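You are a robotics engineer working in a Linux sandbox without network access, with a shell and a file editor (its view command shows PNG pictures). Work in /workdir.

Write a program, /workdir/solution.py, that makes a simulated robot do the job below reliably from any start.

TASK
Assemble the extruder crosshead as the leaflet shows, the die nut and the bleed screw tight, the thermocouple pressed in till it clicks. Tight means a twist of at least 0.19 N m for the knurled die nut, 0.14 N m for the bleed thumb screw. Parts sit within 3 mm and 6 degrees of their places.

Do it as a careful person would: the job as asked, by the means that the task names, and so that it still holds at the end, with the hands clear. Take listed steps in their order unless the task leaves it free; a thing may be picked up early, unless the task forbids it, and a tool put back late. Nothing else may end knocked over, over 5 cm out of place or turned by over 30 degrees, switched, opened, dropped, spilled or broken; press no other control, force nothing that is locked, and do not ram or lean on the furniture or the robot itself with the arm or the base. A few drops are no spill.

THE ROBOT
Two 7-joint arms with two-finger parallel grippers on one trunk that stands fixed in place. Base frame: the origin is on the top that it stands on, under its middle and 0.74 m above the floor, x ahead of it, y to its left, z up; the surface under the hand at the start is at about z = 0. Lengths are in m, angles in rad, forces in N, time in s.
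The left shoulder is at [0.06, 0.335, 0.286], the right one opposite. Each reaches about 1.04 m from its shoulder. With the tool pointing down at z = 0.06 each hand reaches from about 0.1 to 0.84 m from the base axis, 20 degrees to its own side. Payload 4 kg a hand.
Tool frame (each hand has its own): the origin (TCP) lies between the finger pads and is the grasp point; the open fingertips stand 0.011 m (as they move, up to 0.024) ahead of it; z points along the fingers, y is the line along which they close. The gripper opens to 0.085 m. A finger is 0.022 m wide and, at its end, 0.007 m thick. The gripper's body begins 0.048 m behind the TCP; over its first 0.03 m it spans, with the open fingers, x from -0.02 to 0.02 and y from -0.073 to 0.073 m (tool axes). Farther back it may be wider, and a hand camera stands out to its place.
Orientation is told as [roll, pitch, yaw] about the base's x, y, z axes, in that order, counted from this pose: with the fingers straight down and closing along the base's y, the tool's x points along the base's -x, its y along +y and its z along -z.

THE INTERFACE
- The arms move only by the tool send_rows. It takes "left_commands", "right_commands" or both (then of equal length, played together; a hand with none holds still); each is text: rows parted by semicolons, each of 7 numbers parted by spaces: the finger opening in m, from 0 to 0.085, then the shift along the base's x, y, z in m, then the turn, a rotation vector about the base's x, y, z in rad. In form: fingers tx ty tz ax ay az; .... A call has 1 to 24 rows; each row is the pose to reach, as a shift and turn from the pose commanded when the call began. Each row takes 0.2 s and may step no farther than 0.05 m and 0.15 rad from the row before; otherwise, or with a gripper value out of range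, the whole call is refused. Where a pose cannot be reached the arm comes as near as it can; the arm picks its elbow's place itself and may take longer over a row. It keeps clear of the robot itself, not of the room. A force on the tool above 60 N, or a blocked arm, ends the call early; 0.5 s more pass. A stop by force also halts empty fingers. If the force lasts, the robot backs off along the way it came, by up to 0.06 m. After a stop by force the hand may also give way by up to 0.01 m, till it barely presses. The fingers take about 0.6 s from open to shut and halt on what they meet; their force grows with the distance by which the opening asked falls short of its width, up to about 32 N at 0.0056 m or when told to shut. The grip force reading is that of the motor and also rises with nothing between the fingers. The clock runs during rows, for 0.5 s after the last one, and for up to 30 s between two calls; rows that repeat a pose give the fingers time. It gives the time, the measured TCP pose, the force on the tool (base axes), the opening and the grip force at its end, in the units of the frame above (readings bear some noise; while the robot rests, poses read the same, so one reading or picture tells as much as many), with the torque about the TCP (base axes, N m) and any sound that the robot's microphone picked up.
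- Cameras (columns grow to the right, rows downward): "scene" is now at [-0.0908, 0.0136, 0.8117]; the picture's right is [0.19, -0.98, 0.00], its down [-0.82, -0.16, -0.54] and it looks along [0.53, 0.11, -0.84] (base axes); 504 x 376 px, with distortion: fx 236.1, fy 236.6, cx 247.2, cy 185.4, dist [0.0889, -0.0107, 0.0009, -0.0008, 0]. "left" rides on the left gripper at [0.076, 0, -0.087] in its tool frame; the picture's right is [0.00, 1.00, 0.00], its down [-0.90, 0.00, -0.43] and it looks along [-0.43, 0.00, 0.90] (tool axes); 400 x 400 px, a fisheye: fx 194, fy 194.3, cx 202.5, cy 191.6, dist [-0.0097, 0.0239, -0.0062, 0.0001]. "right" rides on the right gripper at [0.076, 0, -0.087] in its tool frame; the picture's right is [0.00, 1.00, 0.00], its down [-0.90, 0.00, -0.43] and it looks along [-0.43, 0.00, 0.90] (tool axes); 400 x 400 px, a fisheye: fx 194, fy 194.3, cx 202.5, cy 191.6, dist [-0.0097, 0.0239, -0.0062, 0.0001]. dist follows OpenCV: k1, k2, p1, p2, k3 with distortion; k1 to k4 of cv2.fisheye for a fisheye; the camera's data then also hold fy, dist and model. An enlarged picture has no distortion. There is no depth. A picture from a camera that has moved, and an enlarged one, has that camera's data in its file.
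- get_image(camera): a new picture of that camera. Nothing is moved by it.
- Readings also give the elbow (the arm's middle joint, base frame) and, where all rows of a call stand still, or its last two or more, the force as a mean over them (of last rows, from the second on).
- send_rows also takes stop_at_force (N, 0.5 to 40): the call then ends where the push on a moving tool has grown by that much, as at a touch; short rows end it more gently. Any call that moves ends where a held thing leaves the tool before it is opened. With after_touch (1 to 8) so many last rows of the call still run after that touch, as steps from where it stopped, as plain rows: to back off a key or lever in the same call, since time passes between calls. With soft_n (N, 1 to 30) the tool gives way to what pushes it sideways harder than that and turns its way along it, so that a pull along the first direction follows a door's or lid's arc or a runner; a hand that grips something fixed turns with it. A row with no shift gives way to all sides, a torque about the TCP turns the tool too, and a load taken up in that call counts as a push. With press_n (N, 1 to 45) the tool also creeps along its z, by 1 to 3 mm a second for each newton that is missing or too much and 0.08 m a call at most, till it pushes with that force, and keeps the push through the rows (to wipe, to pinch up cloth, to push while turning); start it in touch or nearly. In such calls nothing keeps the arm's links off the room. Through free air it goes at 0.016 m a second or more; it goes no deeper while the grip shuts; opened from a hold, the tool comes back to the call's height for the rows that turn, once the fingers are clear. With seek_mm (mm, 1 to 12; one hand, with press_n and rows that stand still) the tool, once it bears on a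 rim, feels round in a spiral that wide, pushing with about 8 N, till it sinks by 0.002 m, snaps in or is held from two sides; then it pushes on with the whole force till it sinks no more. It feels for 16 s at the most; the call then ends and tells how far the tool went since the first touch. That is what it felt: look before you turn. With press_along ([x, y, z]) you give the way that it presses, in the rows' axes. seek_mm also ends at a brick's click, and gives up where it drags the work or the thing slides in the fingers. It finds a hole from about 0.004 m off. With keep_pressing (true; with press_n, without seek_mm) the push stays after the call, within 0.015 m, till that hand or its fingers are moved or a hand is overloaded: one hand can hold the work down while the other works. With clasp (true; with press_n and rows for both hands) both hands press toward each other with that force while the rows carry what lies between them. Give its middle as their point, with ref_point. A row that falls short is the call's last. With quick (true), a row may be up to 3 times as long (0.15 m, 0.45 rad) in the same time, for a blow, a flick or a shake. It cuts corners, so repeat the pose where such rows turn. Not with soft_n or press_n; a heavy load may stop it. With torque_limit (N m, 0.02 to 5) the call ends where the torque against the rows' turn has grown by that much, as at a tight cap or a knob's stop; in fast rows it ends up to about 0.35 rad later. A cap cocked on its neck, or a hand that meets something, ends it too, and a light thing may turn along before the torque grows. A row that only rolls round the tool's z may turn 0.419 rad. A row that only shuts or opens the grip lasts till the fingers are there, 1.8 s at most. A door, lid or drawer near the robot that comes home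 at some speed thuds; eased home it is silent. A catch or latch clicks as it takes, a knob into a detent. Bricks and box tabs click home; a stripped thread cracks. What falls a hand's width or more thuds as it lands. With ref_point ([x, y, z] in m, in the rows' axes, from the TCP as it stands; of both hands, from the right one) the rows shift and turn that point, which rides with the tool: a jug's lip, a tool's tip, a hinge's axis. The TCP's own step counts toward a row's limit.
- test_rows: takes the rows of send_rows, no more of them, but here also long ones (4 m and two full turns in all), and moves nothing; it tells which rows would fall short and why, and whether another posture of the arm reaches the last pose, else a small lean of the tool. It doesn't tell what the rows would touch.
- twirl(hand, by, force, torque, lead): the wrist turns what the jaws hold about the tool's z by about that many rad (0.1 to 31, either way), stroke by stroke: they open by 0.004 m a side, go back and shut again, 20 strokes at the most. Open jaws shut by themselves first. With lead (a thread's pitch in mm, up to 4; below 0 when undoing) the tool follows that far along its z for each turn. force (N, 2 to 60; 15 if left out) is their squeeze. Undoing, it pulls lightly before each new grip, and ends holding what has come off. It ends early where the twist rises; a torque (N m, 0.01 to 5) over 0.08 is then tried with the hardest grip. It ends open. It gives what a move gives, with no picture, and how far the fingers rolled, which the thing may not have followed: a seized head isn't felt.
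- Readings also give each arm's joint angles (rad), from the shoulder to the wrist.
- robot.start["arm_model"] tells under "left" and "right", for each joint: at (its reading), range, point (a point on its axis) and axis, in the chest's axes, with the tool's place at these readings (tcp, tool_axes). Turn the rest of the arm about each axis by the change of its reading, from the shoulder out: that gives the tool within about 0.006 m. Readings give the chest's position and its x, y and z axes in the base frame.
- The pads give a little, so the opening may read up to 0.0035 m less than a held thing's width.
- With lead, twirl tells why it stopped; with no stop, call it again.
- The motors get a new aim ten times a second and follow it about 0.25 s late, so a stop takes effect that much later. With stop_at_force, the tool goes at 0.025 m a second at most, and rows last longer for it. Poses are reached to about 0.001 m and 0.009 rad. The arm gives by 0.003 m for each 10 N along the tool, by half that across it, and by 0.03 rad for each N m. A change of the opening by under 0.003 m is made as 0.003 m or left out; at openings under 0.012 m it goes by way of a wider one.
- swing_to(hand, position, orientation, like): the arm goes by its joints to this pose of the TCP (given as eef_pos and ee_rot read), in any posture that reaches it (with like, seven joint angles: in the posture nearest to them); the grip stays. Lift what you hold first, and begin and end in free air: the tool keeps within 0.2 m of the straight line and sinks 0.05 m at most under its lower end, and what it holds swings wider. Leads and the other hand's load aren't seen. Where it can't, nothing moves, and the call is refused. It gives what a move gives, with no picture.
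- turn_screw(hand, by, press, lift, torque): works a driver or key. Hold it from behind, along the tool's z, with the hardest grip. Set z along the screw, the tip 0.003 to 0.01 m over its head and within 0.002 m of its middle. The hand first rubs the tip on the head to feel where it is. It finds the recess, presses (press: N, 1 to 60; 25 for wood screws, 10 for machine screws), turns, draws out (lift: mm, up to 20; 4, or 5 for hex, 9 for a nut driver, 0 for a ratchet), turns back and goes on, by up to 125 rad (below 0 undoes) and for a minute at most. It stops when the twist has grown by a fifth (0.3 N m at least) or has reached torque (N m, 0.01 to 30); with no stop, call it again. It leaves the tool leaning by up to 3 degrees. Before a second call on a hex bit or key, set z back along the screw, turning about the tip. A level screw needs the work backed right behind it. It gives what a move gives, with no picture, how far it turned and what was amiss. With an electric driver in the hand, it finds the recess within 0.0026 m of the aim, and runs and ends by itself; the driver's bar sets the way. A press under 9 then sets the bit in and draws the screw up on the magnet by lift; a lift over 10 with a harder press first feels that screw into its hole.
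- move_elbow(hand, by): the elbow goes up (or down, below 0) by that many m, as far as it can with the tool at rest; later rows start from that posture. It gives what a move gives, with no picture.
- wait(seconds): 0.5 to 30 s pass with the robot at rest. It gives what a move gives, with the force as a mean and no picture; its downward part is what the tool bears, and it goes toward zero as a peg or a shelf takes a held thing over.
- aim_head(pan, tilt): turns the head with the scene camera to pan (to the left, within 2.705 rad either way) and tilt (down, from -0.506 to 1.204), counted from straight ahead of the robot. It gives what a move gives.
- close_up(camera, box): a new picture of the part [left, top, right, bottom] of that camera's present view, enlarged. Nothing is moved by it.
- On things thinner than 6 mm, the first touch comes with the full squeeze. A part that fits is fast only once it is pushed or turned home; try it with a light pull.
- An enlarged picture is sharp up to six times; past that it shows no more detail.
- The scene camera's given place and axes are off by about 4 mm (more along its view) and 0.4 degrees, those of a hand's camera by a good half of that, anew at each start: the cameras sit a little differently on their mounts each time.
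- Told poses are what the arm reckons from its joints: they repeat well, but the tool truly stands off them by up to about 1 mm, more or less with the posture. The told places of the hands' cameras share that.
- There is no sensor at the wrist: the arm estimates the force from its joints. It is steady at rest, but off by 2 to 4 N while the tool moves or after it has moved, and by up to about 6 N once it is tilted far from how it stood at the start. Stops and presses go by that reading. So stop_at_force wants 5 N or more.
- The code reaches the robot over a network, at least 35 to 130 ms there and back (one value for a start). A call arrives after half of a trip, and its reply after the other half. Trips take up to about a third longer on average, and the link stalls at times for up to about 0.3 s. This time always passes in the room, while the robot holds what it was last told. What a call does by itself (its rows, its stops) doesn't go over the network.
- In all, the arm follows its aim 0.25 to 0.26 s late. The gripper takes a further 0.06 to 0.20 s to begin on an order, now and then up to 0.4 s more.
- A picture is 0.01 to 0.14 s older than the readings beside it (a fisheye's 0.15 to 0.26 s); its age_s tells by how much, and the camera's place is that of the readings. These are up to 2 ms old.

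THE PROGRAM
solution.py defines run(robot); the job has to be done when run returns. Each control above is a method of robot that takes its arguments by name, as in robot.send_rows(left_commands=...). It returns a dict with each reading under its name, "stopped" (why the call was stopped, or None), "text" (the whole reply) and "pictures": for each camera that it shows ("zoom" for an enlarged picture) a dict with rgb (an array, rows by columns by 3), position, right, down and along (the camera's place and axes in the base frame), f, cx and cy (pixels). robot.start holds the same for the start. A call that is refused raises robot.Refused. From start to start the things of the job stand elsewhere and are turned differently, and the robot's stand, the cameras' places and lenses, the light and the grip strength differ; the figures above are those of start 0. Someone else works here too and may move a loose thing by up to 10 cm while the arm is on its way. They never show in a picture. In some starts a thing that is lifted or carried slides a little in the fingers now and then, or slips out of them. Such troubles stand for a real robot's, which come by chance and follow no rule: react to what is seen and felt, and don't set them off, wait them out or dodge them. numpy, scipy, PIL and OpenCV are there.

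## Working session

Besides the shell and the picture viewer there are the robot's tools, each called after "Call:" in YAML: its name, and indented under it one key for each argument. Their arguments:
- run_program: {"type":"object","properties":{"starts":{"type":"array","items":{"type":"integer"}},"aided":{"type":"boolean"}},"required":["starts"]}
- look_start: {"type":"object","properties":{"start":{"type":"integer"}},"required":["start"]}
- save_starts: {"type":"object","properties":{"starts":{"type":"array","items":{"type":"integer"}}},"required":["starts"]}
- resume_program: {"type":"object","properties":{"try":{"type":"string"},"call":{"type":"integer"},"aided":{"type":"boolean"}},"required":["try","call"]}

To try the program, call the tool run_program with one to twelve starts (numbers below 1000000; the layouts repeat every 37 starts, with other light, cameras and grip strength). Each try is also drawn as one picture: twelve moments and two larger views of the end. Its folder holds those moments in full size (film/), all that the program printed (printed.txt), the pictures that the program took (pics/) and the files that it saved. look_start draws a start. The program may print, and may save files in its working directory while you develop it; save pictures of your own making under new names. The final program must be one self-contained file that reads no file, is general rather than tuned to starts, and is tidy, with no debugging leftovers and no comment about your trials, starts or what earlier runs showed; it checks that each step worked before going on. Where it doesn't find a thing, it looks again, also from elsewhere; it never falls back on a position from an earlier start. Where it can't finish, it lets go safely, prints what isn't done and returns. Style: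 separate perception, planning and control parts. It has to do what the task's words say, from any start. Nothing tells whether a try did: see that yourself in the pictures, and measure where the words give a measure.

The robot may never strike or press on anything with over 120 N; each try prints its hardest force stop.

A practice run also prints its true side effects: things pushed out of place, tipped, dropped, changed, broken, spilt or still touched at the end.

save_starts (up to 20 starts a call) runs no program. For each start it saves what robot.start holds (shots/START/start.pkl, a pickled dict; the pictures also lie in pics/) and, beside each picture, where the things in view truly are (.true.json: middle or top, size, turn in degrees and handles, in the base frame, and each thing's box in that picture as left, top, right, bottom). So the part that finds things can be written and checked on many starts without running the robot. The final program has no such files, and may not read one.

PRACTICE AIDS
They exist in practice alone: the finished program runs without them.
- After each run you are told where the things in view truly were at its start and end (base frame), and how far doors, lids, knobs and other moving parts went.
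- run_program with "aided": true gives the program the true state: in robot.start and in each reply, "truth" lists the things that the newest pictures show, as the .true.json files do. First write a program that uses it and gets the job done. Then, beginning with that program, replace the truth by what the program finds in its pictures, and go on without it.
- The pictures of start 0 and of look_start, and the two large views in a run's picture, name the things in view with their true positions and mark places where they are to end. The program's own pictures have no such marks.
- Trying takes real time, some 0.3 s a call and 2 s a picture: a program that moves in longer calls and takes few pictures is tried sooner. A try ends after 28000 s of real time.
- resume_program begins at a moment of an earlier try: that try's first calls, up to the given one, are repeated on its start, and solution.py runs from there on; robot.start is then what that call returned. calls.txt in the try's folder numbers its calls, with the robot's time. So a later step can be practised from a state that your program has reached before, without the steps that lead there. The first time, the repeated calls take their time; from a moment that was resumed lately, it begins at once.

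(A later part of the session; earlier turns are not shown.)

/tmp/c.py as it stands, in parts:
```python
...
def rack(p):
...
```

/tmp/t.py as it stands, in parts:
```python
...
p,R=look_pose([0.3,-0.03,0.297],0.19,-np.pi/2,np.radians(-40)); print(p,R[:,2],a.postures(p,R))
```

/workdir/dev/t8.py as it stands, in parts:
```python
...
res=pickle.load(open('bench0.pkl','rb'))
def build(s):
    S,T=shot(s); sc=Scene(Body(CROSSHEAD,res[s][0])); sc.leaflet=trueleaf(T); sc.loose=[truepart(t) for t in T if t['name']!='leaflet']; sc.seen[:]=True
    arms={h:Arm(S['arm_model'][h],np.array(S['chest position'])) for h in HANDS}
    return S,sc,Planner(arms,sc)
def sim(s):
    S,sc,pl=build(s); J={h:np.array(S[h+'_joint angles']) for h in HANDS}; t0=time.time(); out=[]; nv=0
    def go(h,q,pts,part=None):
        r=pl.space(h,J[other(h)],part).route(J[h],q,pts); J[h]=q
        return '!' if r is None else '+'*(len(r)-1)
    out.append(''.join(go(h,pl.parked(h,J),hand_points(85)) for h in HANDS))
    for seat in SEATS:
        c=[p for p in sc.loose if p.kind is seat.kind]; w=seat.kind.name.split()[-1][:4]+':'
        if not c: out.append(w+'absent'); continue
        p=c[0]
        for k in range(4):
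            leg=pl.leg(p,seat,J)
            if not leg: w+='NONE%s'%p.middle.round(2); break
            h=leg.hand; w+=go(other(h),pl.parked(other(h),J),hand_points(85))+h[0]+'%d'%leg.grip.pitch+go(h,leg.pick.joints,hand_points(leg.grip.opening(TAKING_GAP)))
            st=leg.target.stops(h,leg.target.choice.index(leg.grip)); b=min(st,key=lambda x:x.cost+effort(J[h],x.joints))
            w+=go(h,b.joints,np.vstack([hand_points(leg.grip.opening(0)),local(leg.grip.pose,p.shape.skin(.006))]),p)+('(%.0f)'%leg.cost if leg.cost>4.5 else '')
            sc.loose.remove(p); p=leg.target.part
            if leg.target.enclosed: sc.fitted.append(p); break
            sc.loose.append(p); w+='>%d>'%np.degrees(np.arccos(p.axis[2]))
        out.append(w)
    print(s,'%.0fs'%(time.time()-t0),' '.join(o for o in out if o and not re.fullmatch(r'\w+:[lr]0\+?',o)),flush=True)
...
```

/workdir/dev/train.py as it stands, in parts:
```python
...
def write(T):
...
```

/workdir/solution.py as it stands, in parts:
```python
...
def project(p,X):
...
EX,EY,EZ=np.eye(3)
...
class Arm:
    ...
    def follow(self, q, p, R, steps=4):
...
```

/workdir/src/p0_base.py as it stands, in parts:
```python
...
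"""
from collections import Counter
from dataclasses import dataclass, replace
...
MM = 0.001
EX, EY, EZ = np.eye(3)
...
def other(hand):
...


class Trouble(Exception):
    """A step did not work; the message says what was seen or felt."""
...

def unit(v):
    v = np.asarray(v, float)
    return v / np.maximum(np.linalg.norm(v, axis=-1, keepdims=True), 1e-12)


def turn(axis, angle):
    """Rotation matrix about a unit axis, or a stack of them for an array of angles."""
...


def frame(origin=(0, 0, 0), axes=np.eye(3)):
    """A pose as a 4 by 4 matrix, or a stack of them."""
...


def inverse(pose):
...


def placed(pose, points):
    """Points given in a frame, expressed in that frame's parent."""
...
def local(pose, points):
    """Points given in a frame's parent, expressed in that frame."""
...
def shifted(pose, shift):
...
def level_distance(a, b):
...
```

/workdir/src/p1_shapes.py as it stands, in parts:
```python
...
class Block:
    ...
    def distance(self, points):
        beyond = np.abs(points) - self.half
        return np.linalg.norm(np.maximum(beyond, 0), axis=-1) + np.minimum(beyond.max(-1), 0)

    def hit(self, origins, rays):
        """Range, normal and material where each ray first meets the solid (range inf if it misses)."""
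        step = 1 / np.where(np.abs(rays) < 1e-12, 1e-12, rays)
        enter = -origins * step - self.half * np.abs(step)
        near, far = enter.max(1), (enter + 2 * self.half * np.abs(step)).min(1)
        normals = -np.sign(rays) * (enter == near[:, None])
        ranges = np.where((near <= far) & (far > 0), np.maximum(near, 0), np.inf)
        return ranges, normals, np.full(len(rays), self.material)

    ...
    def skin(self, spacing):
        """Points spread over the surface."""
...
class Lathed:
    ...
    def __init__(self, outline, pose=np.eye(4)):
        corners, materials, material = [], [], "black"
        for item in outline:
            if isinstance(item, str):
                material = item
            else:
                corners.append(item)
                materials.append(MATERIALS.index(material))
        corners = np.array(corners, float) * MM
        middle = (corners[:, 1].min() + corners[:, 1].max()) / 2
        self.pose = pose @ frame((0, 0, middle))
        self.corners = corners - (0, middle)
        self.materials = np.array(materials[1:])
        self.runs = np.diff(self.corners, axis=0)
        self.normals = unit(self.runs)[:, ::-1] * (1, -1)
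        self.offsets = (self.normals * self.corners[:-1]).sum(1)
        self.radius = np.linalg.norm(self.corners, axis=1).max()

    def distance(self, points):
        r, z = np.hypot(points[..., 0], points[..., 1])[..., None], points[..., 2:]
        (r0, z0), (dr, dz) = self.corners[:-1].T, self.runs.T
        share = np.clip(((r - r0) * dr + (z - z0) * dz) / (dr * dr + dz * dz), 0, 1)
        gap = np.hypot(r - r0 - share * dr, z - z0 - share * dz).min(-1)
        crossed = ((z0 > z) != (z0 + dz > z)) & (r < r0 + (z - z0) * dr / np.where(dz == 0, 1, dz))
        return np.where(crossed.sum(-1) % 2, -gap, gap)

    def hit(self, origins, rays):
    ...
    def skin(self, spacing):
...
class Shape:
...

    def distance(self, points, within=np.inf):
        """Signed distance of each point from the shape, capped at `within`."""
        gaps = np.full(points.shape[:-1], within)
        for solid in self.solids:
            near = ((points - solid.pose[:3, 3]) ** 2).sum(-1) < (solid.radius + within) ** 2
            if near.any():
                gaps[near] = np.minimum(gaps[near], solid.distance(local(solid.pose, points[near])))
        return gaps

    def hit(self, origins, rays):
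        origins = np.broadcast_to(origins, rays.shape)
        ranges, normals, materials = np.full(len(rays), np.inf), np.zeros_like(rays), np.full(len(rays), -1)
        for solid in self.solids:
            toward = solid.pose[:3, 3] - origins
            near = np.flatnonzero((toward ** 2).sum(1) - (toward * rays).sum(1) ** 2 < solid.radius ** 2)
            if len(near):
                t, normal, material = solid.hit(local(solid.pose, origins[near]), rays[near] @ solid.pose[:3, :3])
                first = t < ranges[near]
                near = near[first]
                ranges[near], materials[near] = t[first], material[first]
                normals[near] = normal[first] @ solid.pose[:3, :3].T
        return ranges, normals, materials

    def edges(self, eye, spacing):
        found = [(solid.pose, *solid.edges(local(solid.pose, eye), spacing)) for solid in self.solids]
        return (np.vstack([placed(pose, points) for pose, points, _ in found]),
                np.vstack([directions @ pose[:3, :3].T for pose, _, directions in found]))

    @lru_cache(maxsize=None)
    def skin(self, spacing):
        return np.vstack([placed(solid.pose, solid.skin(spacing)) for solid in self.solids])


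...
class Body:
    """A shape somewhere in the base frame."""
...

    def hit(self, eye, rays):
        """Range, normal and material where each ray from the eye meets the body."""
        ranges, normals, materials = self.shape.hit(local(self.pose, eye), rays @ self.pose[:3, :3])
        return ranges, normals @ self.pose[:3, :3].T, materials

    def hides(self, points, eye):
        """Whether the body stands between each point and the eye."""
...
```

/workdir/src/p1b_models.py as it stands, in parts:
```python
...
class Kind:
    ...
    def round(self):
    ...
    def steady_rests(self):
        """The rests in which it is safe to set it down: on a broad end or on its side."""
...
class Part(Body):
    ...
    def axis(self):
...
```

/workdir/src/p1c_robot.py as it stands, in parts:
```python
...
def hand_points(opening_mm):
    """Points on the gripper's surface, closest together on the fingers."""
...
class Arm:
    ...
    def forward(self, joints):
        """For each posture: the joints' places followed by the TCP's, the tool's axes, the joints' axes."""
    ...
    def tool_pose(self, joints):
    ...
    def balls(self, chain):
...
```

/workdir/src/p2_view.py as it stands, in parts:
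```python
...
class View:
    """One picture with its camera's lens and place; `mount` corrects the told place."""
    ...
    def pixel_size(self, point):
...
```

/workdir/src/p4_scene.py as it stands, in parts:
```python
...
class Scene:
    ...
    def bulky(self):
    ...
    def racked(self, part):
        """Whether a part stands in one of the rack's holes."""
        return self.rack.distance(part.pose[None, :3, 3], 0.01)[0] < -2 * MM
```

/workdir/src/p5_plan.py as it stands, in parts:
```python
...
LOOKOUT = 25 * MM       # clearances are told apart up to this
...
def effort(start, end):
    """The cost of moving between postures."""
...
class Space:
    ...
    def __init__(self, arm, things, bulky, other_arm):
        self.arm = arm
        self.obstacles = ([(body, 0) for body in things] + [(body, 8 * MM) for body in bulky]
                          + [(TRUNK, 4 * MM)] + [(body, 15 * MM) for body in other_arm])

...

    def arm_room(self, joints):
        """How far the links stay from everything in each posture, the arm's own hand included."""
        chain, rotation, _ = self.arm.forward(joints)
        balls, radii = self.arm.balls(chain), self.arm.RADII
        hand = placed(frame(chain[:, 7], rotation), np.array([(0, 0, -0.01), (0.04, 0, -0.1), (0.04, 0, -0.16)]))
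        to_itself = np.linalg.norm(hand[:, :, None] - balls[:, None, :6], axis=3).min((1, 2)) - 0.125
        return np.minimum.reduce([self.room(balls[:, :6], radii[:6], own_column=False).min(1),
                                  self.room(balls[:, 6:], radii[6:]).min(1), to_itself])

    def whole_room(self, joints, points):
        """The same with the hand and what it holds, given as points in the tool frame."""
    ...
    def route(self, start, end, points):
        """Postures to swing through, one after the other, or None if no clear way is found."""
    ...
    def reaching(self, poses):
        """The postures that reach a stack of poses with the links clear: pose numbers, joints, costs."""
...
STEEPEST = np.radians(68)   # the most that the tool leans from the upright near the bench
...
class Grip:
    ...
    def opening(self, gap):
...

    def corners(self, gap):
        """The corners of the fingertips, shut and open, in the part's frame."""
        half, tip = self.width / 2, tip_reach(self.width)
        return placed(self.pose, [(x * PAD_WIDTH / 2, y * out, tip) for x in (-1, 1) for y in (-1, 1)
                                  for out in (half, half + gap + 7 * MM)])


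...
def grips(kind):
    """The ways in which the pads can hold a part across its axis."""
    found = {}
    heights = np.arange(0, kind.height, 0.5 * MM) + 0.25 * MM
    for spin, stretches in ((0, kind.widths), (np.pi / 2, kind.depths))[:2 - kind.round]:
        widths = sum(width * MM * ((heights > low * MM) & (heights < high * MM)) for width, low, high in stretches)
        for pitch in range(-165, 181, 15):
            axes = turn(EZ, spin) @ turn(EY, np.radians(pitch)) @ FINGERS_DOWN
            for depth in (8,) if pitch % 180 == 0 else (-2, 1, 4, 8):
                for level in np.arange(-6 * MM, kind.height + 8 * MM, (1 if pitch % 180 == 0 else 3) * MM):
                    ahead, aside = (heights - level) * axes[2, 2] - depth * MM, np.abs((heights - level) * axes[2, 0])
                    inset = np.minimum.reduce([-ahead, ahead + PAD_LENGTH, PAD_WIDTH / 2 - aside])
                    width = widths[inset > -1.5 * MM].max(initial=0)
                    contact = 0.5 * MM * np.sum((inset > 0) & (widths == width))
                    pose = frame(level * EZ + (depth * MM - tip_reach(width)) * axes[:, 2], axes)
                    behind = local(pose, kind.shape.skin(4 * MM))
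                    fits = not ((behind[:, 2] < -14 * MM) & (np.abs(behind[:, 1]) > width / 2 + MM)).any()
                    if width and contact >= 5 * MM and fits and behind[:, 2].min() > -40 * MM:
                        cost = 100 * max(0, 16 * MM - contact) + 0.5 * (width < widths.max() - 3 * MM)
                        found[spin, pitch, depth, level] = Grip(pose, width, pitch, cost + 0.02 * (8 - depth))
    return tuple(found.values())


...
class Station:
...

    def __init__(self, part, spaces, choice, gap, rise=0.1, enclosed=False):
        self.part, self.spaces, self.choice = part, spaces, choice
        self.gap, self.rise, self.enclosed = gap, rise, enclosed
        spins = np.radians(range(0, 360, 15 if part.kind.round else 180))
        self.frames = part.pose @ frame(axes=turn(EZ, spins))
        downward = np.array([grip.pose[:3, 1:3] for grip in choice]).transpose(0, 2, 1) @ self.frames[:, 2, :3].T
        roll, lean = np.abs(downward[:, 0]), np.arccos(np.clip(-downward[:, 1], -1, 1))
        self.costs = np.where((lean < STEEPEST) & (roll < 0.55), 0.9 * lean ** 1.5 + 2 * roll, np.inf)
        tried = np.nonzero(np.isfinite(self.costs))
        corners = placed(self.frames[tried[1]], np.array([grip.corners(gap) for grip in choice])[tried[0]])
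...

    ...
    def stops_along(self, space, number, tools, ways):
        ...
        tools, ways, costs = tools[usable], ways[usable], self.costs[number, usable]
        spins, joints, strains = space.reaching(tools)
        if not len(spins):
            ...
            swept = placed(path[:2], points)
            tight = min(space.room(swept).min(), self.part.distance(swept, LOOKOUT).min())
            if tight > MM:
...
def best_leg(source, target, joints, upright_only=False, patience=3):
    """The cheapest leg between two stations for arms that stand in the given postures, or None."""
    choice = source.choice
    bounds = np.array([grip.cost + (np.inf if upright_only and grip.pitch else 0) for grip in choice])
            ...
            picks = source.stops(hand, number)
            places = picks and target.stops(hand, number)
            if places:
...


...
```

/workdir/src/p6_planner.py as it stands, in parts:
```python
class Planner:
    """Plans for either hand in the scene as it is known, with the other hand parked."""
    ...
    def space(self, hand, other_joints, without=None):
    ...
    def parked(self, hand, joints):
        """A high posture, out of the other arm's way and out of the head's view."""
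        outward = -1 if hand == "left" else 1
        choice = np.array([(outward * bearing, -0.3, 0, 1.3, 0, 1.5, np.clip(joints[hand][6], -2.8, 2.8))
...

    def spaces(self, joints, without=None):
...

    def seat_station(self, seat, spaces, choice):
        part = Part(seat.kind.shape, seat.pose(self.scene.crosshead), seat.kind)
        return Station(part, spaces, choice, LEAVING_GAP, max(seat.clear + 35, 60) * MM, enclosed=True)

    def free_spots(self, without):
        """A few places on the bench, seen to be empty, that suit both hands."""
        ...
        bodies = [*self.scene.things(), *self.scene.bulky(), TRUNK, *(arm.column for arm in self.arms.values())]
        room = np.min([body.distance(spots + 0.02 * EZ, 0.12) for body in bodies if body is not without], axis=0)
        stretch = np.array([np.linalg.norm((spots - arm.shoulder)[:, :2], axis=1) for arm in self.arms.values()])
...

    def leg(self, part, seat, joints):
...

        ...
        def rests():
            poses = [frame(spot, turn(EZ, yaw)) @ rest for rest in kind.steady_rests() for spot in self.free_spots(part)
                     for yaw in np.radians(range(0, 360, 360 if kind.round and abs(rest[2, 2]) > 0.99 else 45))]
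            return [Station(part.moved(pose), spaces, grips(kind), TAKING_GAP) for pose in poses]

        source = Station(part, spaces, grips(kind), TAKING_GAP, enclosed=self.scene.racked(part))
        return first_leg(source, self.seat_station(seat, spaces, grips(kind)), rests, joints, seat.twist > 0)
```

```bash
cd /workdir; python3 - <<'E'
s=open('src/p1_shapes.py').read()
s=s.replace('''        beyond = np.abs(points) - self.half
        return np.linalg.norm(np.maximum(beyond, 0), axis=-1) + np.minimum(beyond.max(-1), 0)
''','''        x, y, z = (np.abs(points) - self.half).T
        outside = np.sqrt(np.maximum(x, 0) ** 2 + np.maximum(y, 0) ** 2 + np.maximum(z, 0) ** 2)
        return outside + np.minimum(np.maximum(np.maximum(x, y), z), 0)
''')
s=s.replace('''        self.radius = np.linalg.norm(self.corners, axis=1).max()
''','''        self.radius, self.half = np.linalg.norm(self.corners, axis=1).max(), self.corners.max(0)[[0, 0, 1]]
''')
a=s.index('        r, z = np.hypot(points[..., 0], points[..., 1])[..., None]'); b=s.index('    def hit(self, origins, rays):\n        (a, b)')
s=s[:a]+'''        r, z = np.hypot(points[:, 0], points[:, 1]), points[:, 2]
        (r0, z0), (dr, dz) = self.corners[:-1].T[..., None], self.runs.T[..., None]
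        share = np.clip(((r - r0) * dr + (z - z0) * dz) / (dr * dr + dz * dz), 0, 1)
        gap = np.sqrt(((r - r0 - share * dr) ** 2 + (z - z0 - share * dz) ** 2).min(0))
        crossed = ((z0 > z) != (z0 + dz > z)) & (r < r0 + (z - z0) * dr / np.where(dz == 0, 1, dz))
        return np.where(crossed.sum(0) % 2, -gap, gap)

'''+s[b:]
a=s.index('    def distance(self, points, within=np.inf):\n        """Signed'); b=s.index('    def hit(self, origins, rays):\n        origins = np.broad')
s=s[:a]+s[b:]
a=s.index('    def distance(self, points, within=np.inf):\n        gaps'); b=s.index('    def hit(self, eye, rays):')
s=s[:a]+s[b:]
s=s.replace('''np.flatnonzero((toward ** 2).sum(1) - (toward * rays).sum(1) ** 2 < solid.radius ** 2)''','''np.flatnonzero(dot(toward, toward) - dot(toward, rays) ** 2 < solid.radius ** 2)''')
s+='''

class Obstacles:
    """Bodies, each grown by a margin, set up for asking how far many points are from all of them."""

    def __init__(self, bodies, margins=0.0):
        self.solids = [(solid, body.pose @ solid.pose, margin)
                       for body, margin in zip(bodies, np.broadcast_to(margins, len(bodies)))
                       for solid in body.shape.solids if solid.half.min() > 0.1 * MM]
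        self.middles = np.array([pose[:3, 3] for _, pose, _ in self.solids])
        self.halves = np.array([np.abs(pose[:3, :3]) @ solid.half + margin for solid, pose, margin in self.solids])

    def distance(self, points, within):
        """Signed distances, capped at `within`."""
        flat = points.reshape(-1, 3)
        columns, gaps = np.ascontiguousarray(flat.T), np.full(len(flat), float(within))
        lows, highs = self.middles - self.halves - within, self.middles + self.halves + within
        around = (lows < columns.max(1, initial=-np.inf)) & (highs > columns.min(1, initial=np.inf))
        for k in np.flatnonzero(around.all(1)):
            near = np.flatnonzero((columns[2] < highs[k, 2]) & (columns[1] > lows[k, 1]) & (columns[1] < highs[k, 1])
                                  & (columns[2] > lows[k, 2]) & (columns[0] > lows[k, 0]) & (columns[0] < highs[k, 0]))
            if len(near):
                solid, pose, margin = self.solids[k]
                gaps[near] = np.minimum(gaps[near], solid.distance(local(pose, flat[near])) - margin)
        return gaps.reshape(points.shape[:-1])
'''
open('src/p1_shapes.py','w').write(s)
s=open('src/p0_base.py').read()
s=s.replace('''def unit(v):
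    v = np.asarray(v, float)
    return v / np.maximum(np.linalg.norm(v, axis=-1, keepdims=True), 1e-12)
''','''def dot(a, b):
    return np.einsum("...i,...i", a, b)


def unit(v):
    v = np.asarray(v, float)
    return v / np.maximum(np.sqrt(dot(v, v)), 1e-12)[..., None]
''')
open('src/p0_base.py','w').write(s)

s=open('src/p5_plan.py').read()
a=s.index('        self.obstacles = ('); b=s.index('    def arm_room')
s=s[:a]+'''        margins = [0] * len(things) + [8 * MM] * len(bulky) + [15 * MM] * len(other_arm) + [4 * MM]
        self.others = Obstacles([*things, *bulky, *other_arm, TRUNK], margins)
        self.with_column = Obstacles([*things, *bulky, *other_arm, TRUNK, arm.column], margins + [8 * MM])

    def room(self, points, radii=0.0, own_column=True):
        """How far each point, or a ball round it, stays from everything."""
        gaps = (self.with_column if own_column else self.others).distance(points, LOOKOUT + np.max(radii))
        return np.minimum(np.minimum(gaps, points[..., 2]) - radii, LOOKOUT)

'''+s[b:]
s=s.replace('''    """The ways in which the pads can hold a part across its axis."""
    found = {}
''','''    """The ways in which the pads can hold a part across its axis, grouped by pitch."""
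    found = defaultdict(list)
''')
s=s.replace('''found[spin, pitch, depth, level] = Grip(pose, width, pitch, cost + 0.02 * (8 - depth))
    return tuple(found.values())''','''found[pitch, spin].append(Grip(pose, width, pitch, cost + 0.02 * (8 - depth)))
    return tuple(map(tuple, found.values()))''')
s=s.replace('''    def corners(self, gap):''','''    @lru_cache(maxsize=None)
    def corners(self, gap):''')
a=s.index('    def __init__(self, part, spaces, choice'); b=s.index('        spins, joints, strains = space.reaching(tools)')
s=s[:a]+'''    def __init__(self, part, spaces, gap, rise=0.1, enclosed=False):
        self.part, self.spaces, self.gap, self.rise, self.enclosed = part, spaces, gap, rise, enclosed
        self.frames = part.pose @ frame(axes=turn(EZ, np.radians(range(0, 360, 15 if part.kind.round else 180))))
        self.itself, self.known = Obstacles([part]), {}

    def leaning(self, grip):
        """For each spin, the cost of how the tool would lean with this grip."""
        roll, down = grip.pose[:3, 1:3].T @ self.frames[:, 2, :3].T
        lean = np.arccos(np.clip(-down, -1, 1))
        return np.where((lean < STEEPEST) & (np.abs(roll) < 0.55), 0.9 * lean ** 1.5 + 2 * np.abs(roll), np.inf)

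    def costs(self, group):
        """For each of some like grips and each spin, the cost of leaning and of tight fingertips."""
        if group not in self.known:
            costs = np.tile(self.leaning(group[0]), (len(group), 1))
            usable = np.isfinite(costs[0])
            corners = placed(self.frames[usable], np.array([grip.corners(self.gap) for grip in group])[:, None])
            rooms = np.minimum(self.spaces["left"].others.distance(corners, 4 * MM), corners[..., 2]).min(2)
            costs[:, usable] += np.where(rooms > 1.4 * MM, 150 * (4 * MM - rooms), np.inf)
            self.known[group] = costs
        return self.known[group]

    def stops(self, hand, grip):
        """The ways in which a hand can use a grip here."""
        if (hand, grip) not in self.known:
            tools = self.frames @ grip.pose
            ways = [np.tile(self.part.axis if self.enclosed else EZ, (len(tools), 1))]
            if not self.enclosed and (tools[:, 2, 2] > -0.99).any():
                ways.append(unit(0.15 * EZ - tools[:, :3, 2]))
            found = (self.stops_along(self.spaces[hand], grip, tools, way) for way in ways)
            self.known[hand, grip] = next((stops for stops in found if stops), [])
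        return self.known[hand, grip]

    def stops_along(self, space, grip, tools, ways):
        costs = self.costs((grip,))[0]
        tools, ways, costs = (values[np.isfinite(costs)] for values in (tools, ways, costs))
'''+s[b:]
s=s.replace("self.part.distance(swept, LOOKOUT).min()","self.itself.distance(swept, 2 * MM).min()")
a=s.index('    choice = source.choice'); b=s.index('            places = picks and')
s=s[:a]+'''    def bound(group):
        return source.leaning(group[0]).min() + target.leaning(group[0]).min() + min(grip.cost for grip in group)

    best = None
    for group in sorted((g for g in grips(source.part.kind) if not (upright_only and g[0].pitch)), key=bound):
        if bound(group) + 1.2 >= (best.cost if best else np.inf):
            break
        bounds = source.costs(group).min(1) + target.costs(group).min(1) + [grip.cost for grip in group]
        for number, hand in product(np.argsort(bounds)[:min(patience, np.isfinite(bounds).sum())], joints):
            grip = group[number]
            picks = not (best and best.grip in group and best.grip is not grip) and source.stops(hand, grip)
'''+s[b:]
s=s.replace("target.stops(hand, number)","target.stops(hand, grip)")
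open('src/p5_plan.py','w').write(s)
s=open('src/p6_planner.py').read()
s=s.replace("seat, spaces, choice):","seat, spaces):").replace("spaces, choice, LEAV","spaces, LEAV").replace("spaces, grips(kind), TAK","spaces, TAK").replace("spaces, grips(kind))","spaces)")
s=s.replace("np.min([body.distance(spots + 0.02 * EZ, 0.12) for body in bodies if body is not without], axis=0)","Obstacles([body for body in bodies if body is not without]).distance(spots + 0.02 * EZ, 0.12)")
s=s.replace("for rest in kind.steady_rests() for spot in self.free_spots(part)","for spot in self.free_spots(part) for rest in kind.steady_rests()")
open('src/p6_planner.py','w').write(s)
s=open('src/p4_scene.py').read()
s=s.replace("self.rack.distance(part.pose[None, :3, 3], 0.01)[0]","Obstacles([self.rack]).distance(part.pose[:3, 3], 0.01)")
open('src/p4_scene.py','w').write(s)
E
sed -i 's/^from collections import Counter/from collections import defaultdict/; s/^from functools.*/&\nfrom itertools import product/' src/p0_base.py
cd dev; sed -i 's/leg.target.choice.index(leg.grip)/leg.grip/' t8.py;  export OMP_NUM_THREADS=1 OPENBLAS_NUM_THREADS=1; python3 -m cProfile -s cumtime t8.py 5 | grep -v importlib | head -30 | cut -c1-130
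```

```text
[24, 48, 24, 24, 24, 24, 24, 24, 24, 24] 1.6053130626678467
5 8s ther:r-60+(6) cart:l-15 cup:l0!! die:l0!! ring:l-15 nut:l0++
         3301102 function calls (3286214 primitive calls) in 9.819 seconds

   Ordered by: cumulative time

   ncalls  tottime  percall  cumtime  percall filename:lineno(function)
    397/1    0.007    0.000    9.828    9.828 {built-in method builtins.exec}
        1    0.000    0.000    9.828    9.828 t8.py:1(<module>)
        1    0.002    0.002    7.649    7.649 t8.py:7(sim)
       13    0.000    0.000    4.762    0.366 p6_planner.py:42(leg)
   274/92    0.000    0.000    4.658    0.051 {built-in method builtins.next}
       13    0.000    0.000    4.657    0.358 p5_plan.py:250(first_leg)
       26    0.000    0.000    4.656    0.179 p5_plan.py:267(<genexpr>)
       13    0.000    0.000    4.656    0.358 p5_plan.py:252(plan)
       13    0.006    0.000    4.656    0.358 p5_plan.py:227(best_leg)
      194    0.004    0.000    4.466    0.023 p5_plan.py:175(stops)
      329    0.000    0.000    4.455    0.014 p5_plan.py:183(<genexpr>)
      376    0.001    0.000    4.455    0.012 p5_plan.py:182(<genexpr>)
      195    0.093    0.000    4.453    0.023 p5_plan.py:186(stops_along)
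     9913    1.657    0.000    4.355    0.000 p1_shapes.py:203(distance)
     7917    0.138    0.000    4.314    0.001 p5_plan.py:27(room)
       41    0.002    0.000    2.825    0.069 t8.py:9(go)
       41    0.004    0.000    2.717    0.066 p5_plan.py:54(route)
      421    0.024    0.000    2.619    0.006 p5_plan.py:41(whole_room)
      373    0.022    0.000    2.507    0.007 p5_plan.py:46(passes)
       10    0.694    0.069    1.605    0.161 p5_plan.py:117(grips)
       56    0.003    0.000    1.466    0.026 __init__.py:1(<module>)
    14068    1.126    0.000    1.389    0.000 p1_shapes.py:74(distance)
      741    0.045    0.000    1.335    0.002 p5_plan.py:32(arm_room)
```

```bash
cd /workdir/dev; export OMP_NUM_THREADS=1 OPENBLAS_NUM_THREADS=1; python3 - <<'E'
import re
s=open('t8.py').read()
s=s.replace("r=pl.space(h,J[other(h)],part).route(J[h],q,pts); J[h]=q","""sp=pl.space(h,J[other(h)],part); r=sp.route(J[h],q,pts)
        if V and (r is None or V>1):
            path=J[h]+np.linspace(0,1,12)[:,None]*(q-J[h]); print(h,J[h].round(2),q.round(2),(sp.arm_room(path)*1000).round(),(sp.whole_room(path,pts)*1000).round(),sep='\\n  ')
        J[h]=q""").replace("def build","V=int(os.environ.get('V',0))\ndef build")
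open('t8.py','w').write(s)
E
V=1 python3 t8.py 5
```

```text
[24, 48, 24, 24, 24, 24, 24, 24, 24, 24] 1.327625036239624
left
  [-0.7  -0.3   0.    1.3   0.    1.5   1.92]
  [ 1.21  0.98 -0.    0.85  0.    1.31  1.95]
  [25. 25. 25. 25. 25. 25. 25. 25. 25. 22.  3. 25.]
  [25. 25. 25. 25. 25. 25. 25. 25. 25. 22.  3. 25.]
left
  [ 1.21  0.98 -0.    0.85  0.    1.31  1.95]
  [ 1.09  0.43 -0.    1.73  0.    0.98  2.05]
  [25. 19. 13.  5. -1. -1.  2.  1.  6. 10. 14. 25.]
  [25. 19. 13.  5. -1. -1.  2.  1.  6. 10. 14. 25.]
left
  [ 1.09  0.43 -0.    1.73  0.    0.98  2.05]
  [ 1.22  0.82 -0.    1.17  0.    1.15  2.13]
  [25. 19. 16. 15. 14. 11. 13. 14. 11. 13. 17. 24.]
  [25. 19. 16. 15. 14. 11. 13. 14. 11. 13. 17. 24.]
left
  [ 1.22  0.82 -0.    1.17  0.    1.15  2.13]
  [ 1.09  0.4   0.    1.7  -0.    1.04  2.05]
  [24. 16. 10.  9.  9.  5.  3.  3.  1.  1.  3. 10.]
  [24. 16. 10.  9.  9.  5.  3.  3.  1.  1.  3. 10.]
5 6s ther:r-60+(6) cart:l-15 cup:l0!! die:l0!! ring:l-15 nut:l0++
```

```bash
cd /workdir/dev; export OMP_NUM_THREADS=1 OPENBLAS_NUM_THREADS=1; python3 - <<'E'
from t8 import *
S,sc,pl=build(5); J={h:np.array(S[h+'_joint angles']) for h in HANDS}
print(pl.parked('right',J), pl.arms['right'].forward(pl.parked('right',J))[0].round(2))
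sp=pl.spaces(J)['left']; q=np.array([1.15,.7,0,1.3,0,1.15,2.]); ch=sp.arm.forward(q)[0]; b=sp.arm.balls(ch)[0]; print(ch.round(2)); print(sp.room(b,sp.arm.RADII))
E
```

```text
[ 0.7   -0.3    0.     1.3    0.     1.5    2.484] [[[ 0.06 -0.33  0.16]
  [ 0.06 -0.33  0.29]
  [ 0.02 -0.38  0.49]
  [-0.03 -0.41  0.69]
  [ 0.1  -0.3   0.8 ]
  [ 0.17 -0.24  0.86]
  [ 0.24 -0.17  0.72]
  [ 0.31 -0.12  0.61]]]
[[[ 0.06  0.33  0.16]
  [ 0.06  0.33  0.29]
  [ 0.13  0.21  0.45]
  [ 0.18  0.08  0.61]
  [ 0.25 -0.09  0.52]
  [ 0.29 -0.18  0.48]
  [ 0.29 -0.18  0.31]
  [ 0.29 -0.18  0.17]]]
[-0.0768 -0.0247  0.025   0.025   0.025   0.025   0.025   0.025   0.025   0.025   0.025   0.025   0.025   0.025 ]
```

```bash
cd /workdir; sed -i 's/outward = -1 if hand == "left" else 1/outward = np.sign(self.arms[hand].shoulder[1] * self.arms[hand].axes[0, 2])/' src/p6_planner.py; cd dev; sed -i 's/^    t=time.time(); print.*//' t8.py; export OMP_NUM_THREADS=1 OPENBLAS_NUM_THREADS=1; (timeout 570 python3 t8.py $(seq 0 2 36) > /tmp/a.txt 2>&1 &  timeout 570 python3 t8.py $(seq 1 2 36) > /tmp/b.txt 2>&1; wait); sort -n /tmp/a.txt /tmp/b.txt
```

```text
0 7s + heat:r-15++ heat:++l-15 ther:l-90+>92>l-60+ scre:r0++ ring:++l0
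1 10s + heat:l15 heat:++l0+ ther:l-60+(5) cart:r0++ die:+l-15
2 6s heat:l45+ ther:l-75+>92>r60+(5) cart:l-15 cup:l-15
3 7s heat:r15++ heat:l45 slid:l30 ther:r60+++(5) scre:+l45++>65>+r0+ ring:l-15
4 4s ! heat:r0! heat:++l-30+ slid:r15++ ther:r120+>92>++l60+(5) cup:r0++
5 5s ther:r-60+(6) cart:l-15 ring:l-15
6 10s heat:l45 slid:l15 ther:r-90+>92>r-60++(5) cart:l-15 cup:r-30+++
7 5s ++ heat:r-30! heat:++l0 slid:r15! ther:!l105+>92>l60+ scre:r0++ cart:++l0 tip:r0!
8 11s slid:r-15!! ther:r-90>92>r-60+(5) scre:l-45>65>l0+ cart:r-15 tip:r-30>0>l0 cup:r-15 die:r-15 ring:r-45
9 8s slid:r15 ther:l-90+>92>r60++(5) scre:r45>65>+l0+++(5) cart:+r15 cup:l15 die:l15+ ring:r15
10 7s ther:r-60++(7) scre:r-45+>65>r0(5) ring:l-15
11 44s heat:r-15 slid:NONE[0.31 0.19 0.04] ther:r-60+ scre:NONE[0.31 0.26 0.02] cart:r-15 ring:l45 nut:l0++
12 60s heat:NONE[ 0.13 -0.01  0.03] heat:NONE[ 0.13 -0.01  0.03] heat:NONE[ 0.13 -0.01  0.03] heat:NONE[ 0.13 -0.01  0.03] ther:absent scre:NONE[ 0.08 -0.02  0.02] cart:r15 cup:r30 die:l45+(5) ring:l15++
13 20s ++ heat:NONE[0.93 0.06 0.03] heat:NONE[0.93 0.06 0.03] slid:l-15 ther:l-30 scre:r0!+ tip:r-30+>0>r0 die:++l0 ring:r0!
14 18s heat:r15+ ther:NONE[ 0.33 -0.04  0.01] scre:r-135+(6)>90>r-90>65>+l0+++ die:r30 ring:r15
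15 14s heat:r-15 heat:l15 heat:l30 slid:l60++>86>l60+(5) ther:l-90++>92>r60+(5) tip:l-15++>0>+r0 die:l15 ring:l-15
16 10s heat:l15 ther:l90>92>l60++ scre:l45>65>l0+ cart:l-15 tip:+r0+ die:l15 ring:r15 nut:r30+>0>+l0
17 7s heat:l45 heat:l30++++ slid:r30+ ther:l-60++(5) cup:l15+ die:l30 ring:r15
18 5s slid:l-15 ther:r60+(7) scre:l-60>65>l0+ cup:l-15
19 16s + heat:l15 heat:l30 heat:l15 slid:+l0 ther:l-90!>92>l-60+(5) cup:++l-15 ring:r0++
20 11s heat:r-45(5)>87>r-45 heat:r-15+ ther:r105>92>r60+(5) scre:r45>65>+l0+(5) tip:l30>0>l0 die:r-15 ring:r-15 nut:r-30>0>l0
21 5s ++ heat:r-45!+ heat:!l0 heat:l-30 heat:r0! slid:++l0 ther:absent cart:r0++
22 9s heat:r45 slid:l-15 ther:r60++(5) cup:l-30 die:l15
23 10s heat:r30 heat:r-15+ ther:l60+(6) scre:l45+>65>l0+ cart:l-15 tip:+r0 cup:r-15 ring:r-45
24 12s heat:l45 heat:r-30 heat:r-15+ slid:r30 ther:r-60+(5) die:l15 ring:l15
25 8s ++ heat:r-30! heat:!l0 heat:r15! slid:r15 ther:r-75+>92>r-60++ scre:r-45+>65>++l0 die:r0!
26 15s heat:l15 heat:l-30 heat:l-15+ heat:l-15 ther:r90>92>l60+(5) scre:l45>65>l0+ cart:+r0 ring:r-15
27 10s heat:l15+ heat:l45+ ther:r60++++(5) scre:r0++ cart:r-15 tip:r30>0>r0 ring:l45
28 56s heat:NONE[0.14 0.27 0.03] heat:NONE[0.14 0.27 0.03] heat:NONE[0.14 0.27 0.03] ther:r60+(6) scre:+l0+ tip:NONE[0.14 0.22 0.02] cup:r15 ring:r15 nut:r45>0>r0+
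29 15s heat:l15 slid:l-30 ther:NONE[0.2  0.1  0.01] scre:l15+>65>l0++ cart:l-15 die:r15
30 8s heat:l15 heat:l15+ ther:r-90++>92>l-60+(5) cup:r-15 die:r-15 ring:l-15
31 7s ! heat:r0! heat:!l-15 heat:r-45!+ heat:!l0 ther:r-60+(8) scre:+l0 tip:r15!>0>r0 ring:!l0
32 10s + heat:l15+ ther:l-60+ ring:r0++
33 12s + heat:r15+ heat:+l0 ther:l-60+(5) cart:l-15 tip:NONE[0.45 0.4  0.02]
34 39s heat:NONE[0.45 0.32 0.03] heat:NONE[0.45 0.32 0.03] ther:l60++(5) cup:r15+
35 16s slid:l30 ther:r90+>92>r60+ scre:r-135(5)>90>l90+>65>+r0 ring:l45!!(5)
36 11s heat:l15 heat:l30 heat:l15 ther:l60++!(6) cart:l30+ cup:r30 die:r15 ring:l-15++ nut:r30+>0>+l0+
```

```bash
cd /workdir; cat >> src/p6_planner.py <<'E'

    def outlooks(self, hand, target, distance, joints):
        """Postures from which a hand's camera has a clear sight of a point, the handiest first.
        Each comes with its cost and the camera's pose."""
        arm, space = self.arms[hand], self.spaces(joints)[hand]
        cameras = []
        for bearing, dip in product(np.radians(range(0, 360, 20)), np.radians((85, 65, 50, 35))):
            along = np.array([np.cos(dip) * np.cos(bearing), np.cos(dip) * np.sin(bearing), -np.sin(dip)])
            right = np.array([-np.sin(bearing), np.cos(bearing), 0])
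            cameras.append(frame(target - distance * along, np.c_[right, np.cross(along, right), along]))
        tools = np.array(cameras) @ inverse(HAND_CAMERA)
        numbers, postures, costs = space.reaching(tools)
        costs = costs + effort(joints[hand], postures) + 2 * (0.9 + np.array(cameras)[numbers, 2, 2]).clip(0)
        free = space.room(placed(tools, hand_points(85))).min(1) > 20 * MM
        screens = [*self.scene.bulky(), TRUNK, *(arm.column for arm in self.arms.values())]
        around = target + 0.025 * np.array([EX, -EX, EY, -EY, EZ])
        for k in np.argsort(costs):
            if free[numbers[k]]:
                free[numbers[k]], camera = False, cameras[numbers[k]]
                if not any(body.hides(around, camera[:3, 3]).any() for body in screens):
                    yield costs[k], arm.follow(postures[k], tools[numbers[k]])[0][0], camera
E
cat > src/p7_control.py <<'E'


# ======================================================================================
# Control: the robot's moves and readings
# ======================================================================================

def rotation_between(start, end):
    return Rotation.from_matrix(end[:3, :3] @ start[:3, :3].T).as_rotvec()


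class Rig:
    """The robot's controls, with its latest readings."""

    def __init__(self, robot):
        self.robot, self.readings = robot, dict(robot.start)
        self.lenses = dict(robot.start["pictures"])
        self.arms = {hand: Arm(robot.start["arm_model"][hand], np.array(robot.start["chest position"]))
                     for hand in HANDS}
        self.asked = {hand: min(self.width(hand), WIDEST) for hand in HANDS}
        self.mounts = {camera: np.eye(4) for camera in self.lenses}

    def call(self, name, **arguments):
        reply = getattr(self.robot, name)(**arguments)
        self.readings.update(reply)
        return reply

    @property
    def joints(self):
        return {hand: np.array(self.readings[f"{hand}_joint angles"]) for hand in HANDS}

    def tool(self, hand):
        axes = Rotation.from_euler("xyz", self.readings[f"{hand}_ee_rot"]).as_matrix() @ FINGERS_DOWN
        return frame(self.readings[f"{hand}_eef_pos"], axes)

    def width(self, hand):
        return self.readings[f"{hand}_width"]

    def force(self, hand):
        return np.array(self.readings[f"{hand}_wrist_force"])

    def bodies(self):
        """The robot as it stands."""
        return [TRUNK, *(body for hand in HANDS for body in self.arms[hand].bodies(self.joints[hand], self.width(hand)))]

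    def send(self, hand, steps, **options):
        """Sends rows, given as shifts and turns, with the opening last asked."""
        rows = "; ".join(" ".join(f"{value:.5f}" for value in (self.asked[hand], *step)) for step in steps)
        return self.call("send_rows", **{f"{hand}_commands": rows}, **options)

    def move(self, hand, *poses, stride=0.025, rest=0, **options):
        """Takes the tool straight through the poses, then rests for so many rows."""
        start, steps = self.tool(hand), [np.zeros(6)]
        for pose in poses:
            change = np.r_[pose[:3, 3] - start[:3, 3], rotation_between(start, pose)] - steps[-1]
            count = int(max(np.linalg.norm(change[:3]) / stride, np.linalg.norm(change[3:]) / 0.1)) + 1
            steps += [steps[-1] + change * (k + 1) / count for k in range(count)]
        steps = steps[1:] + steps[-1:] * rest
        for first in range(0, len(steps), 24):
            reply = self.send(hand, np.array(steps[first:first + 24]) - (steps[first - 1] if first else 0), **options)
            if reply["stopped"]:
                break
        return reply

    def stay(self, hand, rows, **options):
        return self.send(hand, np.zeros((rows, 6)), **options)

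    def fingers(self, hand, opening):
        self.asked[hand] = opening
        self.stay(hand, 2)

    def swing(self, hand, joints):
        """Takes the arm straight through its joints to a posture; whether the robot agreed to."""
        pose = self.arms[hand].tool_pose(joints)
        angles = Rotation.from_matrix(pose[:3, :3] @ FINGERS_DOWN).as_euler("xyz")
        try:
            reply = self.call("swing_to", hand=hand, position=pose[:3, 3].tolist(), orientation=angles.tolist(),
                              like=joints.tolist())
        except self.robot.Refused:
            return False
        if reply["stopped"]:
            raise Trouble(f"the {hand} arm was stopped on its way: {reply['stopped']}")
        return True

    def camera(self, name):
        """A view with that camera's lens and its present place, but no fresh picture."""
        view = View(self.lenses[name], self.mounts[name])
        if name in HANDS:
            view.pose = self.tool(name) @ HAND_CAMERA @ self.mounts[name]
        return view

    def close_up(self, name, target, span):
        """An enlarged picture that is about `span` wide at the target."""
        camera = self.camera(name)
        half = np.clip(span / camera.pixel_size(target) / 2, camera.size[0] / 12, camera.size[0] / 3)
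        half = half * camera.size / camera.size[0]
        middle = np.clip(camera.project(target), half, camera.size - half)
        box = np.r_[middle - half, middle + half].round().astype(int).tolist()
        return View(self.call("close_up", camera=name, box=box)["pictures"]["zoom"], self.mounts[name])
E
cat > dev/logx.py <<'E'

# ---- dev logging
import time, pickle, traceback
np.set_printoptions(precision=4,suppress=True,linewidth=200)
LOG=open('log.txt','w')
def log(*a): print(*a,file=LOG,flush=True)
_call=Rig.call; NC=[0]
def _logged(self,name,**k):
    h=k.get('hand') or ('left' if 'left_commands' in k else 'right' if 'right_commands' in k else None)
    opts={a:b for a,b in k.items() if a not in('left_commands','right_commands','hand','position','orientation','like')}
    NC[0]+=1
    try: r=_call(self,name,**k)
    except self.robot.Refused as e: log('  #%d'%NC[0],name,h,'REFUSED',e,self.joints[h].round(2) if h else '',np.round(k.get('like',0),2)); raise
    if h:
        extra=np.round(self.joints[h]-k['like'],2) if 'like' in k else self.joints[h].round(2)
        log('  #%d'%NC[0],'%.1f'%r['time_s'],name,h[0],opts or '',(self.tool(h)[:3,3]*1000).round(1),'w%.1f'%(self.width(h)*1000),'F',self.force(h).round(1),'q',extra,r['stopped'] or '')
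        known=('time_s','left_','right_','chest','head','left j','right j')
        for l in r['text'].split('\n'):
            if l.strip() and not l.startswith(known): log('      |',l[:400])
    else: log('  #%d'%NC[0],name,opts)
    return r
Rig.call=_logged
KEY=dict(zip(['heater','slide','thermo','screw','flow','tip','cup','extrusion','ring','nut'],KINDS))
def truepart(t):
    for k,kind in KEY.items():
        if k in t['name']:
            R=turn(EZ,np.radians(t['yaw']))@turn(EY,np.radians(t['tilt'])); c=np.array(t['centre'],float)
            P=frame(c-R[:,2]*kind.height/2,R)
            if t['foot_top_z'][0]<0.002: P[2,3]-=placed(P,kind.shape.skin(.002))[:,2].min()
            return Part(kind.shape,P,kind)
E
cat > dev/x1.py <<'E'
def run(robot):
    rig=Rig(robot); T=robot.start['truth']
    x,y,a={0:(.2498,-.0612,-89.78)}[0]
    sc=Scene(Body(CROSSHEAD,frame((x,y,0),turn(EZ,np.radians(a))))); sc.seen[:]=True
    L=[t for t in T if t['name']=='leaflet'][0]; sc.leaflet=Body(LEAFLET,frame([*L['centre'][:2],0],turn(EZ,np.radians(L['yaw']))))
    sc.loose=[truepart(t) for t in T if t['name']!='leaflet']; pl=Planner(rig.arms,sc)
    def travel(h,q,pts,part=None):
        if np.abs(q-rig.joints[h]).max()<0.06: return
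        r=pl.space(h,rig.joints[other(h)],part).route(rig.joints[h],q,pts)
        for q in r or [q]:
            if not rig.swing(h,q):
                q0=rig.joints[h]; rig.move(h,*[rig.arms[h].tool_pose(q0+(q-q0)*s) for s in np.linspace(.1,1,10)])
    def park(h): travel(h,pl.parked(h,rig.joints),hand_points(85))
    def truth(kind,near):
        c=[t for t in rig.readings['truth'] if t['name']!='leaflet' and truepart(t).kind is kind]
        if c: t=min(c,key=lambda t:level_distance(t['centre'],near)); log('TRUTH',t); return truepart(t)
    for h in HANDS: park(h)
    rig.call('wait',seconds=.5)
    for h in HANDS: rig.call('get_image',camera=h)
    rig.call('get_image',camera='scene')
    for seat in SEATS:
      try:
        kind=seat.kind; log('=====',kind.name); p=[p for p in sc.loose if p.kind is kind][0]
        leg=pl.leg(p,seat,rig.joints); h=leg.hand; g=leg.grip; log('leg',h,g.pitch,g.pose[:3,3],leg.target.enclosed)
        park(other(h)); rig.fingers(h,g.opening(TAKING_GAP)*MM)
        travel(h,leg.pick.joints,hand_points(g.opening(TAKING_GAP)))
        rig.move(h,leg.pick.hover,rest=2); rig.close_up(h,p.middle,.13)
        p2=truth(kind,p.middle); d=p2.middle-p.middle
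        if np.linalg.norm(d)>.002: rig.move(h,shifted(leg.pick.hover,d)); log('MOVED',d)
        tool=shifted(leg.pick.tool,d); way=unit(leg.pick.hover[:3,3]-leg.pick.tool[:3,3])
        rig.move(h,shifted(tool,way*.02)); rig.move(h,tool,stop_at_force=10)
        rig.fingers(h,0); held=Grip(inverse(p2.pose)@rig.tool(h),g.width)
        rig.move(h,shifted(tool,way*.01),shifted(leg.pick.hover,d)); sc.loose.remove(p)
        st=pl.seat_station(seat,pl.spaces(rig.joints)); b=min(st.stops(h,g),key=lambda s:s.cost+effort(rig.joints[h],s.joints))
        travel(h,b.joints,np.vstack([hand_points(g.opening(0)),local(g.pose,p.shape.skin(.006))]))
        home=b.tool@inverse(g.pose)
        if kind.round:
            sp=[home@frame(axes=turn(EZ,a))@held.pose for a in np.radians(np.arange(0,360,1))]; goal=min(sp,key=lambda P:np.linalg.norm(rotation_between(P,b.tool)))
        else: goal=min([home@frame(axes=turn(EZ,a))@held.pose for a in (0,np.pi)],key=lambda P:np.linalg.norm(rotation_between(P,b.tool)))
        def above(): return ((rig.tool(h)[:3,3]-goal[:3,3])*1000).round(1)
        rig.move(h,shifted(goal,EZ*(seat.clear+8)*MM),rest=2); rig.close_up(h,home[:3,3]+EZ*(seat.clear+10)*MM,.12); log('hover',above(),rotation_between(goal,rig.tool(h))); truth(kind,home[:3,3])
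        r=rig.move(h,shifted(goal,-EZ*8*MM),stop_at_force=8); log('descent',above(),'mouth',seat.mouth)
        if above()[2]>seat.mouth-3 and not seat.twist:
            rig.stay(h,3,press_n=12,seek_mm=4,press_along=[0,0,-1]); log('seek',above())
            r=rig.move(h,shifted(rig.tool(h),-EZ*(above()[2]+8)*MM),stop_at_force=8); log('descent2',above())
        if kind is THERMOCOUPLE:
            for f in (12,20,30): rig.stay(h,8,press_n=f,press_along=[0,0,-1]); log('press',f,above())
        if seat.twist:
            rig.close_up(h,home[:3,3]+EZ*.02,.12); truth(kind,home[:3,3])
            for k in range(8):
                r=rig.call('twirl',hand=h,by=6.28 if k<2 else 20,force=15,torque=seat.twist,lead=seat.lead); log('twirl',above(),rotation_between(goal,rig.tool(h)))
                rig.close_up(h,home[:3,3]+EZ*.02,.12); truth(kind,home[:3,3])
                if 'tight' in r['text'] or 'twist' in r['text'].split('left_eef')[0] and k>1: break
            rig.asked[h]=g.opening(LEAVING_GAP)*MM
        rig.fingers(h,g.opening(LEAVING_GAP)*MM)
        rig.move(h,shifted(rig.tool(h),EZ*.06),rest=2); rig.close_up(h,home[:3,3]+EZ*.04,.13); t=truth(kind,home[:3,3])
        if t: log('RESULT',kind.name,(local(sc.crosshead.pose,t.pose[:3,3])*1000).round(1))
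        sc.fitted.append(st.part)
      except Exception: log(traceback.format_exc())
    park(h)
E
cat > dev/build.sh <<'E'
#!/bin/bash
# build.sh [dev files...] : solution.py = src + dev files
cd /workdir; cat src/p*.py > solution.py; for f in "$@"; do cat dev/$f >> solution.py; done; python3 -m py_compile solution.py && wc -l solution.py
E
chmod +x dev/build.sh; dev/build.sh logx.py x1.py
```

```text
1417 solution.py
```

Call:
run_program:
  starts: [5]
  aided: true

```text
start 5: the program ran to its end; ended at 771 s after 247 calls; force stops 0; side effects: none; picture: runs/009_start5/film.png
truly, at the start (base frame, m): cartridge heater middle [0.135, 0.073, 0.033], turned -20.0 degrees; cartridge heater middle [0.365, 0.204, 0.033], turned 65.0 degrees; cartridge heater middle [0.085, 0.15, 0.033], turned -135.0 degrees; cartridge heater middle [0.065, 0.105, 0.033], turned 33.0 degrees; screen slide middle [0.386, 0.005, 0.032], turned -6.0 degrees; flow cartridge middle [0.149, -0.228, 0.034], turned -97.0 degrees; guide tip middle [0.146, 0.217, 0.02], turned -40.0 degrees; die cup middle [0.289, -0.281, 0.017], turned -91.0 degrees; extrusion die middle [0.265, -0.229, 0.009], turned 153.0 degrees; thrust ring middle [0.053, -0.205, 0.005], turned -162.0 degrees; knurled die nut middle [0.377, -0.232, 0.032], turned -89.0 degrees; yellow thermocouple middle [0.342, 0.304, 0.008], turned -114.0 degrees; bleed thumb screw middle [0.383, -0.072, 0.016], turned 92.0 degrees; leaflet middle [0.539, 0.063, 0.133], turned -95.0 degrees
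truly, at the end (base frame, m): cartridge heater middle [0.215, -0.026, 0.059], turned -45.0 degrees; cartridge heater middle [0.285, -0.025, 0.059], turned 60.0 degrees; cartridge heater middle [0.216, -0.096, 0.059], turned -165.0 degrees; cartridge heater middle [0.285, -0.095, 0.059], turned -15.0 degrees; screen slide middle [0.25, 0.044, 0.054], turned -90.0 degrees; extrusion die middle [0.25, -0.061, 0.119], turned 167.0 degrees; thrust ring middle [0.25, -0.061, 0.121], turned -120.0 degrees; knurled die nut middle [0.25, -0.06, 0.101], turned -87.0 degrees; yellow thermocouple middle [0.25, 0.008, 0.07], turned -55.0 degrees; bleed thumb screw middle [0.25, -0.142, 0.059], turned 66.0 degrees
```

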